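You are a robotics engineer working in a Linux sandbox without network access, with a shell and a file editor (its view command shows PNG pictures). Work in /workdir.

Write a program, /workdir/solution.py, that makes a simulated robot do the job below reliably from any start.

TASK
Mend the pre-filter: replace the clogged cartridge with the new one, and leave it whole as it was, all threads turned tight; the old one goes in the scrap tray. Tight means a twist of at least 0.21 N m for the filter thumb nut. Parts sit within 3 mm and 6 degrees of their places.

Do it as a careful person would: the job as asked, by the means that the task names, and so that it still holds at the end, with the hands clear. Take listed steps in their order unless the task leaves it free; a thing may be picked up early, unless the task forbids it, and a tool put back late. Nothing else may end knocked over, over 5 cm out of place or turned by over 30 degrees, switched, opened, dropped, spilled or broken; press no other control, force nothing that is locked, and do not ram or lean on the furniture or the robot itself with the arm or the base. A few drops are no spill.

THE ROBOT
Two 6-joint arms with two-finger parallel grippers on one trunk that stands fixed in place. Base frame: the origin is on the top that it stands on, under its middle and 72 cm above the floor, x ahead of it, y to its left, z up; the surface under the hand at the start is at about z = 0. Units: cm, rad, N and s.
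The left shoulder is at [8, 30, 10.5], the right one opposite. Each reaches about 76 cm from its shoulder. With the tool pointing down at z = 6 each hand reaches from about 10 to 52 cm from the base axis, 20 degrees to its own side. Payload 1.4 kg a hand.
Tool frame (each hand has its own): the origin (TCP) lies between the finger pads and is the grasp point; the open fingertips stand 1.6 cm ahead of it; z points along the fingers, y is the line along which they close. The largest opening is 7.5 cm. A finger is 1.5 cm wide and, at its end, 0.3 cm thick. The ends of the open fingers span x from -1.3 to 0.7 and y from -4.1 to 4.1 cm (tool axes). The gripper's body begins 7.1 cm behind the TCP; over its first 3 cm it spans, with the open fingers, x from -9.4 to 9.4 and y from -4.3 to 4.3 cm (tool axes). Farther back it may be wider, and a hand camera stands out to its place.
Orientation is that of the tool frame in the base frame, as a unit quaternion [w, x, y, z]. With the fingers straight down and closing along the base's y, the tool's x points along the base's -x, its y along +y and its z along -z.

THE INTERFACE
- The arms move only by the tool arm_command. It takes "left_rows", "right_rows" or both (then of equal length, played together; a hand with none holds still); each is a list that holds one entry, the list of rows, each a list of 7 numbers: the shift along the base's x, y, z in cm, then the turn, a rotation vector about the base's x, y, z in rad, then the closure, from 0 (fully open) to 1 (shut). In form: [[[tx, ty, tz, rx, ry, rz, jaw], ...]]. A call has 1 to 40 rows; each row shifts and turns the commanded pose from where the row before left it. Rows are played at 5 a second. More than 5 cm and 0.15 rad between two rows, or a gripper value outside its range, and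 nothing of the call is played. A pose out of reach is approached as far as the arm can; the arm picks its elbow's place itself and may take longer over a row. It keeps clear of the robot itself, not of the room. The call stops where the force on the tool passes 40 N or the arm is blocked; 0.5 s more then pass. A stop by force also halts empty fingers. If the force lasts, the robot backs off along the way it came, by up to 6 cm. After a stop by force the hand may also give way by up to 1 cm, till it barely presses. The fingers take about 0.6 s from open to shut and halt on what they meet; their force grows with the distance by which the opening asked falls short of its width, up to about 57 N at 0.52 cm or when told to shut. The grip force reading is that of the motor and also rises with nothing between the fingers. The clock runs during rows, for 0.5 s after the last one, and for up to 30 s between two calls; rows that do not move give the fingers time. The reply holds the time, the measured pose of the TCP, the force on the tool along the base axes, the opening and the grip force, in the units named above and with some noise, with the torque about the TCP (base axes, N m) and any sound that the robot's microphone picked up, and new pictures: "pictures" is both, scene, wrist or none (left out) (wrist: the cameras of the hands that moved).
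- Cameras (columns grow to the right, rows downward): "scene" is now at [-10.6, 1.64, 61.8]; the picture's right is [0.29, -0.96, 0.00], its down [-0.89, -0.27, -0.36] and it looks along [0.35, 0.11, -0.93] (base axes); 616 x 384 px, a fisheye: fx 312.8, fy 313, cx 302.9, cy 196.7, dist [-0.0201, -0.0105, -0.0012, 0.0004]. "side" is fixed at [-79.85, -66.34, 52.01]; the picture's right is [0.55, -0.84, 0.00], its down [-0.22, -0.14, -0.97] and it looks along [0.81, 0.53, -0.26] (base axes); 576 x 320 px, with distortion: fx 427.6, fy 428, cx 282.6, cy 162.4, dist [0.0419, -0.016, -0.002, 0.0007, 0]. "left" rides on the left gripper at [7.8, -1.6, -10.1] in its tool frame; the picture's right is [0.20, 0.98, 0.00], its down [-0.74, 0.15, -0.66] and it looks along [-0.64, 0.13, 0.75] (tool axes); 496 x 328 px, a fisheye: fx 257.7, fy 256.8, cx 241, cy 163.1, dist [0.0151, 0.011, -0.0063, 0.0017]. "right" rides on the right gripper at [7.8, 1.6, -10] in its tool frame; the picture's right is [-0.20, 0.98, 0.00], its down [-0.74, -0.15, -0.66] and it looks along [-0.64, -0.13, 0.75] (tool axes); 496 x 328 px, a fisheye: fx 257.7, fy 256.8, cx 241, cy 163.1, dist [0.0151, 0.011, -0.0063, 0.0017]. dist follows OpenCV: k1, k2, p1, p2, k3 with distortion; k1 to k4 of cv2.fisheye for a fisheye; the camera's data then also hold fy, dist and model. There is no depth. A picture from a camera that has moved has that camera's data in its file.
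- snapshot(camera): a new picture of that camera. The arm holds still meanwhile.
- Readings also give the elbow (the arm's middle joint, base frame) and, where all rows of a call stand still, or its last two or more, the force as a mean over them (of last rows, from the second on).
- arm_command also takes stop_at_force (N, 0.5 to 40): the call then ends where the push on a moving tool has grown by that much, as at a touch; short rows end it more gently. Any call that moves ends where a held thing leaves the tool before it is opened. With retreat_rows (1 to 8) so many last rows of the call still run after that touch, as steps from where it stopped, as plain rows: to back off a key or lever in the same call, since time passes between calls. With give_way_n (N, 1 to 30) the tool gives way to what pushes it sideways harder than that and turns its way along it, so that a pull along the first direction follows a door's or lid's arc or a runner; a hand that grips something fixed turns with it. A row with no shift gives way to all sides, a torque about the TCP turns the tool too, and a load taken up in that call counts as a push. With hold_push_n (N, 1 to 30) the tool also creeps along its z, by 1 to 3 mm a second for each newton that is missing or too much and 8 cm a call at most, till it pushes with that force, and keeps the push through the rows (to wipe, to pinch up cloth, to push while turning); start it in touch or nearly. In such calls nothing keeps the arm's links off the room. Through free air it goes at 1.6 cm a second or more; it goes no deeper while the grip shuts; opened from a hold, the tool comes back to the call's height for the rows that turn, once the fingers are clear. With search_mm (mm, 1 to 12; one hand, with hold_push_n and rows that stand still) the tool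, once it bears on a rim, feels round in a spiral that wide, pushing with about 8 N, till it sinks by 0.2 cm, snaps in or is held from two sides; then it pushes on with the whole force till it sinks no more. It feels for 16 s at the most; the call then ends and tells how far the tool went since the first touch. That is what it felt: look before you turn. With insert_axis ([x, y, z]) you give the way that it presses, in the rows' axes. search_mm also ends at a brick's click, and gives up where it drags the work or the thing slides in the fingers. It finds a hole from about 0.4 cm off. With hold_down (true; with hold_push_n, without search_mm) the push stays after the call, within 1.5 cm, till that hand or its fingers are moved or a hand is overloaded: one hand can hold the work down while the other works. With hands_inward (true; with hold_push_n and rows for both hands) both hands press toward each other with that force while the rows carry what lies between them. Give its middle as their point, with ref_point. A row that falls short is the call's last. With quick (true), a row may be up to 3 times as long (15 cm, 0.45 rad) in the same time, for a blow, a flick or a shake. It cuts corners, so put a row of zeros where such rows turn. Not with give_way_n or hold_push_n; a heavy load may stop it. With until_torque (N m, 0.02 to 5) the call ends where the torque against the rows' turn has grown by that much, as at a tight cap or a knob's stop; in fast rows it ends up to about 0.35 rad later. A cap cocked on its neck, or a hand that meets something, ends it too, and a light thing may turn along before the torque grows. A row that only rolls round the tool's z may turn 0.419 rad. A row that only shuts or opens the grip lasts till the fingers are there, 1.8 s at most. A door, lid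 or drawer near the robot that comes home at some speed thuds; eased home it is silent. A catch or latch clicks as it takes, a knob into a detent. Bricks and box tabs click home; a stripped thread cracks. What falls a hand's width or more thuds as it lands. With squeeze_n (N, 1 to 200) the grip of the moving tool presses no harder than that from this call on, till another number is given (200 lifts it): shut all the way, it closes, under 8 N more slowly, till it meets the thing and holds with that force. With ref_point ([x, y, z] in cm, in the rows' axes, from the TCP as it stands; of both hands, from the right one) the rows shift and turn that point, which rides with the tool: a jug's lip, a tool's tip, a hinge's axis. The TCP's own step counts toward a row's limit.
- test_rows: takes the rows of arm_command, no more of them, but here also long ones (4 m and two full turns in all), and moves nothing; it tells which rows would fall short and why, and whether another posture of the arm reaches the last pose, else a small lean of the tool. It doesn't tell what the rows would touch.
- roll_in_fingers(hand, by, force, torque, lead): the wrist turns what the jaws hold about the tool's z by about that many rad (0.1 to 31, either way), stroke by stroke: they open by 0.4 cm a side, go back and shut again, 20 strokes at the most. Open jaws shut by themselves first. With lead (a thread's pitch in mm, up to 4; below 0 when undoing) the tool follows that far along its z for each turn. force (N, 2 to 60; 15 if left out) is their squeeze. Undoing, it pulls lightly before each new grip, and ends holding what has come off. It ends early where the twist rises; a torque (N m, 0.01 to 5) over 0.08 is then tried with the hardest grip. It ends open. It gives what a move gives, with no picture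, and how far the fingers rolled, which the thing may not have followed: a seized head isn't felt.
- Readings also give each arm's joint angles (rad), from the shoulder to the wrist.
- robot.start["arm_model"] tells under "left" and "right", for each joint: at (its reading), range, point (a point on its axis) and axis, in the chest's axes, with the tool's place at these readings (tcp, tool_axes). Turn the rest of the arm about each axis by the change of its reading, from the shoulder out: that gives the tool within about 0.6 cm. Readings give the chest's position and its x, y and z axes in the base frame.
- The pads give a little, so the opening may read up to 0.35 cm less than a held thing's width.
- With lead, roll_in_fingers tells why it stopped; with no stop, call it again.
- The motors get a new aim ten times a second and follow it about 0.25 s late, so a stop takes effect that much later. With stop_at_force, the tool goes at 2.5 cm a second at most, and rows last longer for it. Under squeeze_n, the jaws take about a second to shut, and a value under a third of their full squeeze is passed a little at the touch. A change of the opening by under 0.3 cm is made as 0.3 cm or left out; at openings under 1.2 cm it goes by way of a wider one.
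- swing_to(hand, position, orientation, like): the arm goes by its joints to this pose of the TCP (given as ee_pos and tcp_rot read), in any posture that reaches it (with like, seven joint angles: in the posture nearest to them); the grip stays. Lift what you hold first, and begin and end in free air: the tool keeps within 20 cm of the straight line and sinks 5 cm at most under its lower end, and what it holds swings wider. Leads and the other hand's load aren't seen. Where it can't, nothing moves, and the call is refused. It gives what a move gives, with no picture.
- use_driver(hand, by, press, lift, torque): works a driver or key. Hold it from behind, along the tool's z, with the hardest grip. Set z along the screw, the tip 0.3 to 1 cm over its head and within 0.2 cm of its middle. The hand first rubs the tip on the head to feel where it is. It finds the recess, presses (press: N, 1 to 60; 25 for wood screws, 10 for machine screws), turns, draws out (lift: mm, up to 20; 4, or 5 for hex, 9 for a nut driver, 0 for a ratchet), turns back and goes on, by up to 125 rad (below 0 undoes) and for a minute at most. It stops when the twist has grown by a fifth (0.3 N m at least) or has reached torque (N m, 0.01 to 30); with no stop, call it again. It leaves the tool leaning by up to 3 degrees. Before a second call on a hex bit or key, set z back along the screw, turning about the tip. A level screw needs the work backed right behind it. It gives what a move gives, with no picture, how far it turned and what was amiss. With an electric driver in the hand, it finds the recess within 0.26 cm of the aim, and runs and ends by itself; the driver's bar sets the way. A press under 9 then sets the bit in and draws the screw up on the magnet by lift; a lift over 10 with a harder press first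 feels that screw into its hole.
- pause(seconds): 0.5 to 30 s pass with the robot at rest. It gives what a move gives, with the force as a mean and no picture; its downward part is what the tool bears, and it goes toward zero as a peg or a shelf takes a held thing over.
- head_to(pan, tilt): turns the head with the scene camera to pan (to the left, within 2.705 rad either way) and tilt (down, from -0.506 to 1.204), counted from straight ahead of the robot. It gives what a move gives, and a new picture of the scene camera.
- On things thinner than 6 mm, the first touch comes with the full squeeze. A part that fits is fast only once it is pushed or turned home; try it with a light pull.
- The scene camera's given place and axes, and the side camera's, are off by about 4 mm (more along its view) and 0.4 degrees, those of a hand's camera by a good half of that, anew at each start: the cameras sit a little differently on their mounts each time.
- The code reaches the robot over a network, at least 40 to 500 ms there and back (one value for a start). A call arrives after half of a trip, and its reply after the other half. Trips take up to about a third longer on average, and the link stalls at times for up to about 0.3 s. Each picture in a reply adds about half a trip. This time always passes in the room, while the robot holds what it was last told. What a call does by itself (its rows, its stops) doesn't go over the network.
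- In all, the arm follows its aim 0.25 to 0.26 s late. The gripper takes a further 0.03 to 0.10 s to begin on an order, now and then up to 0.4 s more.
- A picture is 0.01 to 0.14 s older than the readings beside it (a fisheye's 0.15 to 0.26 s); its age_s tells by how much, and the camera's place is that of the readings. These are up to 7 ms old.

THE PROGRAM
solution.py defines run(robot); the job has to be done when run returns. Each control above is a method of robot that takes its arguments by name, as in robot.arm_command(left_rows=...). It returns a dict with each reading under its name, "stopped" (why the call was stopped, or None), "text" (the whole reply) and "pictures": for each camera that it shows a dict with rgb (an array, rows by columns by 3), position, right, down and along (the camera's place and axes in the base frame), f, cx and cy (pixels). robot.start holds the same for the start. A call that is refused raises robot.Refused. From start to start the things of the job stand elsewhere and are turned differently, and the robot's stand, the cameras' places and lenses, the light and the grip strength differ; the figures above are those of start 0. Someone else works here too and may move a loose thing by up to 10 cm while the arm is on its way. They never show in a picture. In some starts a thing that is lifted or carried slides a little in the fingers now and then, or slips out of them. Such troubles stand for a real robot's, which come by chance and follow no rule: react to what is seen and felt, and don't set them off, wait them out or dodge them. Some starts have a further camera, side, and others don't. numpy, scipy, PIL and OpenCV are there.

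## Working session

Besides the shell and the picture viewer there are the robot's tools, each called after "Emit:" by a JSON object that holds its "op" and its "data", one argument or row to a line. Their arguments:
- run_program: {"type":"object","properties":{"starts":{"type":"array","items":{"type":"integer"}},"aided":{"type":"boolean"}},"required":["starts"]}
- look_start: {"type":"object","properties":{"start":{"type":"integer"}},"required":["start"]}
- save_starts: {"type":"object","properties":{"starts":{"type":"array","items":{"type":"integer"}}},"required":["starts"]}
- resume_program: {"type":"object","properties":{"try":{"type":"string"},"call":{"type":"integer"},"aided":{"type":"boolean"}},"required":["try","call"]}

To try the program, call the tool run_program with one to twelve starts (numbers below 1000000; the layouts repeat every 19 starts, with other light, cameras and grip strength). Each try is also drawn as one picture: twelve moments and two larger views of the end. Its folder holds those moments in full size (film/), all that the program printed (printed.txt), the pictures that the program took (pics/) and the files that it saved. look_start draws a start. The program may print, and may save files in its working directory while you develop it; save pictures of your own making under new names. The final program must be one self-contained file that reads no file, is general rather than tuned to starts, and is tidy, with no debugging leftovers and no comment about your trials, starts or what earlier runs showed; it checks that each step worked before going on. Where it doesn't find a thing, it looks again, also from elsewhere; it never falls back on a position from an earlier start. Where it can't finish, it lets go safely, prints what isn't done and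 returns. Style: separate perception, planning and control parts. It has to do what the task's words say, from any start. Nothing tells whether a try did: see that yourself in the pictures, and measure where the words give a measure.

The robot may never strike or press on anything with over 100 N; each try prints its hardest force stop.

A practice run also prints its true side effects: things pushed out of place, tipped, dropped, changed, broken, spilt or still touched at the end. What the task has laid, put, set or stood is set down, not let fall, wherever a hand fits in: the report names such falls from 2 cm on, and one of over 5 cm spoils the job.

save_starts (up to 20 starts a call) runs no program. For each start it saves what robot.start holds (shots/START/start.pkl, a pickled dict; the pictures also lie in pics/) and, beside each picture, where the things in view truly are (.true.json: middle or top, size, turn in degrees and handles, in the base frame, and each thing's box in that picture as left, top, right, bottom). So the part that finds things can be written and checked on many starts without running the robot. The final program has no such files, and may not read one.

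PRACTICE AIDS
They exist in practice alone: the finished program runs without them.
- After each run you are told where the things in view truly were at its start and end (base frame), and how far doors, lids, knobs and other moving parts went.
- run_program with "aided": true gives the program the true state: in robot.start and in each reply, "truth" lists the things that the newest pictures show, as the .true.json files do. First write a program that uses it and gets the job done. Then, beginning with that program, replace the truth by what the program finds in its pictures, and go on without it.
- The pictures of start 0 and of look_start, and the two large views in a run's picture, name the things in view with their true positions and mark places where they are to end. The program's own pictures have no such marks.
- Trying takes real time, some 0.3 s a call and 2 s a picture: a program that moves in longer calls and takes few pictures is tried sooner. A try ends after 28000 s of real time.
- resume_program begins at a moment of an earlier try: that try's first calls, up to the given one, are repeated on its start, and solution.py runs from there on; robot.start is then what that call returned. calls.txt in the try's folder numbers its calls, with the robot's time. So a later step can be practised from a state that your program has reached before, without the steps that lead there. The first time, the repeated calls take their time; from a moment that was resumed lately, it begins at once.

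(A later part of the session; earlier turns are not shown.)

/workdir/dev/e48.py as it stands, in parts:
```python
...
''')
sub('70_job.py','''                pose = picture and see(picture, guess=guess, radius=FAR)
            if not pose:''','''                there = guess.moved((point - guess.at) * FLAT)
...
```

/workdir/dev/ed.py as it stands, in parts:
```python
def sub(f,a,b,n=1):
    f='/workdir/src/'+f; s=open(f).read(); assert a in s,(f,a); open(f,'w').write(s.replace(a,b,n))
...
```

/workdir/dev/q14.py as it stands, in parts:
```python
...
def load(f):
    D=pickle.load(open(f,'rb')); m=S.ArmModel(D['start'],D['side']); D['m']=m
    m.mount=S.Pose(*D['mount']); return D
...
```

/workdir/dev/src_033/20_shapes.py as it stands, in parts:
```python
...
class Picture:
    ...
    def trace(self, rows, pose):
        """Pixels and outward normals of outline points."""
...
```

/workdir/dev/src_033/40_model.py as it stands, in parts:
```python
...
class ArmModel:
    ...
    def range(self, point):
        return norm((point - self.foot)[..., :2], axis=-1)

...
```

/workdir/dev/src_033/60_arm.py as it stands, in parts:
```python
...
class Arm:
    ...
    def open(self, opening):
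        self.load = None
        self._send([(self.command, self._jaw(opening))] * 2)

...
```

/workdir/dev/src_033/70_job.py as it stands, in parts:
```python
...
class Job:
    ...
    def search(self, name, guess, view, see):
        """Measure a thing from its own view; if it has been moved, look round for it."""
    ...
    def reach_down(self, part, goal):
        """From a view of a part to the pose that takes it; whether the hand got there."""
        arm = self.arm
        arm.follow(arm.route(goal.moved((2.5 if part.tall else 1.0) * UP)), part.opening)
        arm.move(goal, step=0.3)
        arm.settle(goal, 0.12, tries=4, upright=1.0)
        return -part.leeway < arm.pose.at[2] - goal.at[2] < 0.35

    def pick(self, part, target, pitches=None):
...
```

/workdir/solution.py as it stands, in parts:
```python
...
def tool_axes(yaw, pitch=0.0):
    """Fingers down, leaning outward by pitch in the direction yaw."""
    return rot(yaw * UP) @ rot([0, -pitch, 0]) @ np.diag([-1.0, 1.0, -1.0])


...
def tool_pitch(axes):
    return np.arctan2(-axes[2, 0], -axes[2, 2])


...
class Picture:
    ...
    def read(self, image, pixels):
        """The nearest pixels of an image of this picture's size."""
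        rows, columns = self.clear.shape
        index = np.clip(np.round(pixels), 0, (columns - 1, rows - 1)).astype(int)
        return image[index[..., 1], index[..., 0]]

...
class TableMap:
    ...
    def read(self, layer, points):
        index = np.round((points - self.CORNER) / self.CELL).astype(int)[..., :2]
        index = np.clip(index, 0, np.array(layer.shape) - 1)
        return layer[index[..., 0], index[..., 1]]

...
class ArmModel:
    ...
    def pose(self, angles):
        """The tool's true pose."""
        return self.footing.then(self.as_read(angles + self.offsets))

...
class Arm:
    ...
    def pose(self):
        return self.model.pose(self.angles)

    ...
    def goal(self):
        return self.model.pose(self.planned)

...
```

```bash
cd /workdir; for s in 55 63 65 66 67; do echo "-- $s"; grep "locate_part thumb\| tip thumb\|shift\|TROUBLE\|slide_down" runs/033_start$s/trace.txt | sed 's/^ *//; s/ -> None//; s/((.*))//' | cut -c1-130; done
```

```text
-- 55
#145 t=314.3 locate_part thumb nut [33.04 31.25  0.14] vs truth(rel) [-0.87  3.16  1.36] mm tilt 0
#165 t=350.5 tip thumb nut  -> True 1 ways
#171 t=369.1 locate_part thumb nut [33.55 32.86  0.  ] vs truth(rel) [0.24 4.24 6.  ] mm tilt 90
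#174 t=374.8 locate_part thumb nut [33.49 32.88  0.  ] vs truth(rel) [-0.4   4.43  6.  ] mm tilt 90
#186 t=397.2 tip thumb nut  -> True 1 ways
#189 t=405.6 locate_part thumb nut [33.25 32.02  0.37] vs truth(rel) [-0.78  2.82  3.69] mm tilt 180
#192 t=411.2 locate_part thumb nut [33.23 31.98  0.33] vs truth(rel) [-0.98  2.42  3.33] mm tilt 180
#211 t=448.8 slide_down  rest -4.2 off [ 0.27 -0.29]
!! #211 t=448.8 TROUBLE the thumb nut slides past its thread
#227 t=477.6 locate_part thumb nut [33.09 31.32  0.14] vs truth(rel) [0.69 2.75 1.42] mm tilt 180
#246 t=512.9 tip thumb nut  -> True 1 ways
#252 t=531.8 locate_part thumb nut [34.07 32.61  0.  ] vs truth(rel) [0.46 3.68 6.  ] mm tilt 90
#265 t=555.0 tip thumb nut  -> True 1 ways
#268 t=563.5 locate_part thumb nut [33.71 31.85  0.28] vs truth(rel) [-0.04  3.06  2.81] mm tilt 0
#271 t=569.0 locate_part thumb nut [33.62 31.85  0.27] vs truth(rel) [-0.96  3.01  2.66] mm tilt 0
#290 t=606.7 slide_down  rest 0.1 off [0.85 0.28]
#393 t=830.6 slide_down  rest 1.2 off [0.04 0.77]
-- 63
#126 t=257.4 locate_part thumb nut [32.24 23.65  0.06] vs truth(rel) [-0.61  0.73  0.58] mm tilt 0
#132 t=270.3 tip thumb nut  -> True 2 ways
#138 t=283.7 locate_part thumb nut [27.17 21.63  0.11] vs truth(rel) [-0.24  0.48  1.08] mm tilt 0
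#138 t=283.7 tip thumb nut () -> False 0 ways
== #140 t=283.7 shift thumb nut ([31.92 32.07  0.  ] 3.00)
#142 t=288.8 locate_part thumb nut [27.16 21.58  0.11] vs truth(rel) [-0.36  0.01  1.12] mm tilt 0
#161 t=318.9 locate_part thumb nut [31.96 32.23  0.13] vs truth(rel) [-1.37  1.44  1.34] mm tilt 0
#184 t=353.0 tip thumb nut  -> True 1 ways
#190 t=369.8 locate_part thumb nut [32.72 30.82  0.  ] vs truth(rel) [0.23 0.43 6.  ] mm tilt 90
#204 t=391.0 tip thumb nut  -> True 1 ways
#207 t=398.7 locate_part thumb nut [32.18 31.6   0.37] vs truth(rel) [-1.13  0.17  3.69] mm tilt 180
#210 t=403.4 locate_part thumb nut [32.16 31.64  0.35] vs truth(rel) [-1.33  0.59  3.53] mm tilt 180
#230 t=440.1 slide_down  rest -4.9 off [0.15 0.17]
!! #230 t=440.1 TROUBLE the thumb nut slides past its thread
#246 t=464.5 locate_part thumb nut [32.73 26.9   0.1 ] vs truth(rel) [0.38 1.42 0.96] mm tilt 180
#267 t=497.0 tip thumb nut  -> True 2 ways
#273 t=514.1 locate_part thumb nut [33.55 28.17  0.  ] vs truth(rel) [-0.36  0.17  6.  ] mm tilt 90
#285 t=533.5 tip thumb nut  -> True 1 ways
#288 t=541.1 locate_part thumb nut [32.92 27.38  0.33] vs truth(rel) [-0.67  1.26  3.35] mm tilt 0
#291 t=545.8 locate_part thumb nut [32.89 27.36  0.28] vs truth(rel) [-1.01  1.02  2.83] mm tilt 0
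#311 t=579.9 slide_down  rest 0.2 off [0.66 0.41]
#408 t=781.7 slide_down  rest 1.2 off [-0.26  0.49]
-- 65
#142 t=269.0 locate_part thumb nut [28.54 21.46 -0.02] vs truth(rel) [ 0.33 -1.55 -0.23] mm tilt 0
#142 t=269.0 tip thumb nut () -> False 0 ways
== #144 t=269.0 shift thumb nut ([29.05 42.    0.  ] 3.00)
#146 t=273.9 locate_part thumb nut [28.49 21.46  0.03] vs truth(rel) [-0.19 -1.5   0.32] mm tilt 0
#165 t=303.6 locate_part thumb nut [29.03 42.23  0.02] vs truth(rel) [ 0.19 -0.84  0.23] mm tilt 0
#185 t=334.3 tip thumb nut  -> True 1 ways
#191 t=351.2 locate_part thumb nut [30.11 41.34  0.  ] vs truth(rel) [ 0.07 -0.79  6.  ] mm tilt 90
#194 t=356.0 locate_part thumb nut [30.13 41.33  0.  ] vs truth(rel) [ 0.25 -0.9   6.  ] mm tilt 90
#208 t=376.7 tip thumb nut  -> True 1 ways
#211 t=384.2 locate_part thumb nut [29.25 41.85  0.22] vs truth(rel) [ 0.47 -0.68  2.17] mm tilt 180
#214 t=388.8 locate_part thumb nut [29.21 41.85  0.18] vs truth(rel) [ 0.05 -0.64  1.85] mm tilt 180
#234 t=422.0 slide_down  rest -5.2 off [0.11 0.22]
!! #234 t=422.0 TROUBLE the thumb nut slides past its thread
#250 t=446.3 locate_part thumb nut [29.32 41.31  0.04] vs truth(rel) [-0.29  0.14  0.41] mm tilt 180
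#250 t=446.3 tip thumb nut () -> False 0 ways
== #252 t=446.3 shift thumb nut ([23.34 49.35  0.  ] 3.00)
#254 t=451.2 locate_part thumb nut [29.32 41.32  0.06] vs truth(rel) [-0.31  0.29  0.6 ] mm tilt 180
#273 t=480.0 locate_part thumb nut [23.34 49.49  0.06] vs truth(rel) [-1.1  -0.03  0.56] mm tilt 180
#292 t=509.7 tip thumb nut  -> True 1 ways
#298 t=526.8 locate_part thumb nut [24.55 49.14  0.  ] vs truth(rel) [-0.96 -0.59  6.  ] mm tilt 90
#311 t=546.6 tip thumb nut  -> True 1 ways
#314 t=554.2 locate_part thumb nut [23.8  49.43  0.19] vs truth(rel) [-0.51 -0.68  1.86] mm tilt 0
#317 t=558.8 locate_part thumb nut [23.82 49.42  0.11] vs truth(rel) [-0.32 -0.75  1.12] mm tilt 0
#336 t=591.9 slide_down  rest 0.1 off [-0.41  0.14]
#438 t=802.6 slide_down  rest 1.5 off [-1.23  0.17]
-- 66
#136 t=255.6 locate_part thumb nut [32.26 42.33 -0.06] vs truth(rel) [ 4.97 -2.55 -0.6 ] mm tilt 0
#143 t=268.0 tip thumb nut  -> True 1 ways
#152 t=288.7 locate_part thumb nut [28.03 36.69 -0.03] vs truth(rel) [ 3.69 -1.96 -0.26] mm tilt 0
#172 t=316.3 tip thumb nut  -> True 2 ways
#178 t=331.9 locate_part thumb nut [28.63 37.72  0.  ] vs truth(rel) [ 3.71 -1.66  6.  ] mm tilt 90
#181 t=336.6 locate_part thumb nut [28.64 37.76  0.  ] vs truth(rel) [ 3.8  -1.32  6.  ] mm tilt 90
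#194 t=354.5 tip thumb nut  -> True 1 ways
#197 t=361.1 locate_part thumb nut [28.26 37.15  0.22] vs truth(rel) [ 3.   -2.37  2.2 ] mm tilt 180
#200 t=365.4 locate_part thumb nut [28.25 37.24  0.18] vs truth(rel) [ 2.86 -1.5   1.83] mm tilt 180
#221 t=397.6 slide_down  rest -4.8 off [0.52 0.09]
!! #221 t=397.6 TROUBLE the thumb nut slides past its thread
#237 t=420.8 locate_part thumb nut [32.11 42.41 -0.  ] vs truth(rel) [ 5.26 -1.49 -0.02] mm tilt 180
#257 t=450.0 tip thumb nut  -> True 1 ways
#263 t=466.3 locate_part thumb nut [31.31 43.48  0.  ] vs truth(rel) [ 3.27 -2.78  6.  ] mm tilt 90
#276 t=485.2 tip thumb nut  -> True 1 ways
#279 t=492.5 locate_part thumb nut [31.18 42.87  0.12] vs truth(rel) [ 3.99 -1.88  1.18] mm tilt 0
#282 t=496.8 locate_part thumb nut [31.13 42.87  0.09] vs truth(rel) [ 3.55 -1.83  0.94] mm tilt 0
#305 t=531.3 slide_down  rest 0.1 off [-0.04  0.6 ]
#400 t=716.0 slide_down  rest 1.3 off [-0.36  0.63]
-- 67
#129 t=238.8 locate_part thumb nut [11.   55.37  0.25] vs truth(rel) [-2.32  2.89  2.5 ] mm tilt 0
#151 t=268.9 tip thumb nut  -> True 1 ways
#157 t=285.0 locate_part thumb nut [12.62 55.75  0.  ] vs truth(rel) [-0.15  3.7   6.  ] mm tilt 90
#160 t=289.4 locate_part thumb nut [12.64 55.76  0.  ] vs truth(rel) [0.06 3.74 6.  ] mm tilt 90
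#176 t=309.9 tip thumb nut  -> True 1 ways
#179 t=317.1 locate_part thumb nut [11.55 55.24  0.53] vs truth(rel) [-12.76  -1.41  10.34] mm tilt 124
#182 t=321.3 locate_part thumb nut [11.53 55.24  0.54] vs truth(rel) [-13.01  -1.44  10.4 ] mm tilt 124
!! #308 t=535.0 TROUBLE the thumb nut does not reach its seat
#323 t=557.3 locate_part thumb nut [11.31 55.19  0.46] vs truth(rel) [-2.84  2.11  4.55] mm tilt 180
#326 t=561.5 locate_part thumb nut [11.38 55.16  0.52] vs truth(rel) [-2.18  1.83  5.16] mm tilt 180
#345 t=594.0 slide_down  rest -4.1 off [-0.21  0.08]
!! #345 t=594.0 TROUBLE the thumb nut slides past its thread
#361 t=618.2 locate_part thumb nut [11.19 55.37  0.32] vs truth(rel) [-3.38  2.9   3.19] mm tilt 180
#383 t=647.8 tip thumb nut  -> True 1 ways
#389 t=664.1 locate_part thumb nut [12.74 56.19  0.  ] vs truth(rel) [-1.89  3.11  6.  ] mm tilt 90
#403 t=683.3 tip thumb nut  -> True 1 ways
#406 t=690.6 locate_part thumb nut [11.78 55.65  0.48] vs truth(rel) [-2.5   1.68  4.79] mm tilt 0
#409 t=694.9 locate_part thumb nut [11.76 55.61  0.48] vs truth(rel) [-2.65  1.29  4.84] mm tilt 0
#428 t=727.4 slide_down  rest 0.6 off [-0.85  0.18]
#543 t=941.8 slide_down  rest 1.1 off [0.03 0.12]
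```

```bash
cd /workdir; cat > tmp/a6.py <<'E'
import re,glob,collections,numpy as np,os
D=collections.defaultdict(list)
num=lambda s:[float(x) for x in s.split()]
for d in sorted(glob.glob('runs/0*')):
    if int(d[5:8])<21: continue
    f=d+'/trace.txt' if os.path.exists(d+'/trace.txt') else d+'/printed.txt'
    part=None; rel={}; loc={}; pl=None; mounting=False
    for l in open(f):
        m=re.match(r'\s+grip (.*) pitch (\S+)',l)
        if m: part=m.group(1); pitch=float(m.group(2))
        m=re.search(r' tip (cover|thumb nut)',l)
        if m: rel[m.group(1)]=None
        if 'slipped' in l: rel[part]=None
        m=re.search(r"release .*\] \[([^\]]*)\]\s*$",l)
        if m and part and not mounting and part not in rel: rel[part]=num(m.group(1))[2]; loc[part]=[]
        m=re.search(r'locate_part (.*) -> None \[([^\]]*)\]',l)
        if m: loc.setdefault(m.group(1),[]).append(num(m.group(2))[2])
        if l.startswith('=='): mounting='mount' in l
        m=re.search(r'pick .* -> None \[([^\]]*)\]',l)
        if m: pl=num(m.group(1))
        m=re.search(r'measure_grasp 0.03 -> None \[([^\]]*)\]',l)
        if m and pl and rel.get(part) is not None and loc.get(part):
            g=num(m.group(1)); dz=(g[2]-pl[2])*np.cos(pitch)+(g[0]-pl[0])*0
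            D[part].append((rel[part],loc[part][0],loc[part][-1],loc[part][-1]-dz,dz,len(loc[part]),pl[2]+dz)); pl=None; del rel[part]
for p,v in D.items():
    a=np.array(v); print(p,len(a))
    for n,x in (('release-best',a[:,0]-a[:,3]),('loc1-best',a[:,1]-a[:,3]),('last-best',a[:,2]-a[:,3]),('zero-best',-a[:,3])):
        print('   ',n,np.percentile(x*10,[0,10,50,90,100]).round(1))
    two=a[a[:,5]>1]
    if len(two): print('    two locates',len(two),np.percentile(two[:,4]*10,[0,10,50,90,100]).round(1))
E
python tmp/a6.py; python - <<'E'
import pickle
L=pickle.load(open('/workdir/runs/033_start53/log.pkl','rb'))
for n in range(143,150): print(n,L[n]['call'][0],L[n].get('right_ee_pos'),L[n].get('right_contact_force'),L[n].get('right_grip_width'))
E
```

```text
seal 23
    release-best [-2.2 -1.2 -0.1  0.4  1.5]
    loc1-best [-2.5 -2.  -1.2 -0.5  0. ]
    last-best [-2.5 -2.  -1.2 -0.5  0. ]
    zero-best [-1.2 -0.9 -0.4  0.8  1. ]
    two locates 1 [-1.7 -1.7 -1.7 -1.7 -1.7]
cover 46
    release-best [-1.1 -0.4  0.   0.4  3. ]
    loc1-best [-1.7 -1.  -0.4  0.1  2.1]
    last-best [-1.7 -1.2 -0.4  0.1  2. ]
    zero-best [-1.6 -0.7  0.2  1.4  2.4]
    two locates 36 [-1.7 -1.2 -0.5  0.1  2. ]
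thumb nut 16
    release-best [-2.  -0.9 -0.4 -0.2  0.1]
    loc1-best [-1.1 -0.7  0.   0.7  1.3]
    last-best [-1.1 -0.7  0.   0.7  1.3]
    zero-best [-1.6 -1.2 -0.2  0.3  0.4]
cap 22
    release-best [-1.4 -1.3 -0.7 -0.3 -0.1]
    loc1-best [-1.6 -1.6 -0.9 -0.3 -0.2]
    last-best [-1.6 -1.6 -0.9 -0.3 -0.2]
    zero-best [-2.1 -1.9 -0.1  0.4  0.6]
    two locates 1 [-1.1 -1.1 -1.1 -1.1 -1.1]
143 test_rows None None None
144 arm_command [26.34, -45.09, 3.05] [-0.7, 0.7, 1.9] 4.57
145 arm_command [26.36, -45.04, 2.4] [1.7, 0.0, 5.5] 4.54
146 arm_command [26.43, -44.95, 2.41] [1.7, -2.4, 7.0] 4.54
147 arm_command [26.43, -44.94, 2.41] [0.3, -2.4, 6.9] 4.54
148 arm_command [26.43, -44.94, 2.4] [1.1, -1.9, 7.0] 4.54
149 arm_command [26.43, -44.93, 2.4] [2.0, -3.5, 8.8] 4.54
```

```bash
cd /workdir/dev; python - <<'E'
from ed import *
sub('70_job.py','''        """From a view of a part to the pose that takes it; whether the hand got there."""
        arm = self.arm
''','''        """From a view of a part to the pose that takes it; whether the hand got there.

        Fingers that lean well inward meet the table first, and may stay a little higher.
        """
        arm, spare = self.arm, 0.7 if tool_pitch(goal.axes) < -0.4 else 0.35
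''')
sub('70_job.py','arm.pose.at[2] - goal.at[2] < 0.35\n','arm.pose.at[2] - goal.at[2] < spare\n')
E
python build.py final; cd ..; grep -n -A6 "^def tool_pitch\|^def tool_yaw\|^def tool_axes" solution.py; awk 'length>100{print FILENAME": "FNR}' solution.py; wc solution.py
python - <<'E'
import ast,re,collections
s=open('/workdir/solution.py').read(); t=ast.parse(s)
names=[]
for n in ast.walk(t):
    if isinstance(n,(ast.FunctionDef,ast.ClassDef)): names.append(n.name)
    if isinstance(n,ast.Assign):
        for x in n.targets:
            for y in ast.walk(x):
                if isinstance(y,ast.Name): names.append(y.id)
                if isinstance(y,ast.Attribute): names.append(y.attr)
    if isinstance(n,(ast.Import,ast.ImportFrom)): names+= [a.asname or a.name for a in n.names]
    if isinstance(n,ast.AnnAssign): names.append(n.target.id)
print([n for n in set(names) if len(re.findall(r'\b'+n+r'\b',s))<2])
print(re.findall(r'.*(?:open\(["\']|pickle|truth|start \d|trial|TODO|debug).*',s))
import importlib.util
sp=importlib.util.spec_from_file_location('S','/workdir/solution.py'); S=importlib.util.module_from_spec(sp); sp.loader.exec_module(S)
print([round(S.tool_pitch(S.tool_axes(y,p)),2) for y in (0,1,-2) for p in (-0.62,0,0.3)])
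E
sed -n 1,135p solution.py
```

```text
64:def tool_axes(yaw, pitch=0.0):
65-    """Fingers down, leaning outward by pitch in the direction yaw."""
66-    return rot(yaw * UP) @ rot([0, -pitch, 0]) @ np.diag([-1.0, 1.0, -1.0])
67-
68-
69:def tool_yaw(axes):
70-    return np.arctan2(-axes[0, 1], axes[1, 1])
71-
72-
73:def tool_pitch(axes):
74-    return np.arctan2(-axes[2, 0], -axes[2, 2])
75-
76-
77-class Pose(NamedTuple):
78-    at: np.ndarray
79-    axes: np.ndarray = np.eye(3)
 2090 10407 91538 solution.py
['run']
[]
[np.float64(-0.62), np.float64(-0.0), np.float64(0.3), np.float64(-0.62), np.float64(-0.0), np.float64(0.3), np.float64(-0.62), np.float64(-0.0), np.float64(0.3)]
"""Replace the clogged cartridge of a water pre-filter with one arm.

The filter is a stack on a threaded rod: cartridge, seal, barrel, cover, thumb
nut and cap.  The head camera maps the table, the hand camera calibrates the
arm on the filter, and every part is then measured where it stands and again in
the fingers.  Lengths are in cm, angles in rad, forces in N.
"""

from dataclasses import dataclass, replace
from functools import partial
from typing import NamedTuple

import cv2
import numpy as np
from scipy import ndimage
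from scipy.optimize import least_squares
from scipy.spatial.transform import Rotation

# =============================================================================
# Geometry
# =============================================================================

UP = np.array([0.0, 0.0, 1.0])
FLAT = np.array([1.0, 1.0, 0.0])
norm = np.linalg.norm


class Trouble(Exception):
    """A step could not be done."""


def rot(vector):
    return cv2.Rodrigues(np.asarray(vector, float))[0]


def rotvec(matrix):
    return Rotation.from_matrix(matrix).as_rotvec()


def wrap(angle):
    return (angle + np.pi) % (2 * np.pi) - np.pi


def unit(vectors):
    return vectors / (norm(vectors, axis=-1, keepdims=True) + 1e-12)


def heading(angle):
    """Level unit vector(s) at that angle from the x axis."""
    return np.stack([np.cos(angle), np.sin(angle), np.zeros_like(angle)], -1)


def ring(radius):
    return radius * heading(np.arange(24) * np.pi / 12)


def grid(radius, step):
    """Level offsets that fill a disc."""
    ticks = np.arange(-int(radius / step), int(radius / step) + 1) * step
    points = np.stack(np.meshgrid(ticks, ticks, [0.0]), -1).reshape(-1, 3)
    return points[norm(points, axis=1) <= radius + 1e-9]


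def tool_axes(yaw, pitch=0.0):
    """Fingers down, leaning outward by pitch in the direction yaw."""
    return rot(yaw * UP) @ rot([0, -pitch, 0]) @ np.diag([-1.0, 1.0, -1.0])


def tool_yaw(axes):
    return np.arctan2(-axes[0, 1], axes[1, 1])


def tool_pitch(axes):
    return np.arctan2(-axes[2, 0], -axes[2, 2])


class Pose(NamedTuple):
    at: np.ndarray
    axes: np.ndarray = np.eye(3)

    def outer(self, points):
        """From this frame into the one that it is given in."""
        return np.asarray(points) @ self.axes.T + self.at

    def inner(self, points):
        return (np.asarray(points) - self.at) @ self.axes

    def then(self, other):
        return Pose(self.outer(other.at), self.axes @ other.axes)

    def inverse(self):
        return Pose(-self.at @ self.axes, self.axes.T)

    def moved(self, shift):
        return Pose(self.at + shift, self.axes)

    def nudged(self, step):
        """Shifted by step[:3] and turned by step[3:], in its own axes."""
        return self.then(Pose(step[:3], rot(step[3:])))

    def toward(self, other, share):
        turn = rotvec(other.axes @ self.axes.T)
        return Pose(self.at + share * (other.at - self.at),
                    rot(share * turn) @ self.axes)

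    @property
    def yaw(self):
        return np.arctan2(self.axes[1, 0], self.axes[0, 0])

    @property
    def tilt(self):
        return np.arccos(np.clip(self.axes[2, 2], -1, 1))


def upright(point, yaw):
    return Pose(point, rot(yaw * UP))


def tool_reading(reply, side):
    w, x, y, z = reply[side + "_tcp_rot"]
    return Pose(np.array(reply[side + "_ee_pos"], float),
                Rotation.from_quat([x, y, z, w]).as_matrix())


def camera_reading(data):
    axes = np.array([data["right"], data["down"], data["along"]], float).T
    return Pose(np.array(data["position"], float),
                Rotation.from_matrix(axes).as_matrix())


# =============================================================================
# Perception: outlines of the things
# =============================================================================

# Colours are scaled so that the table's wood is (1, 1, 1).  A cue is the mix
```

```bash
cd /workdir; cp solution.py dev/data/sol_034_final.py; cp -r src dev/src_034
```

```text
(no output)
```

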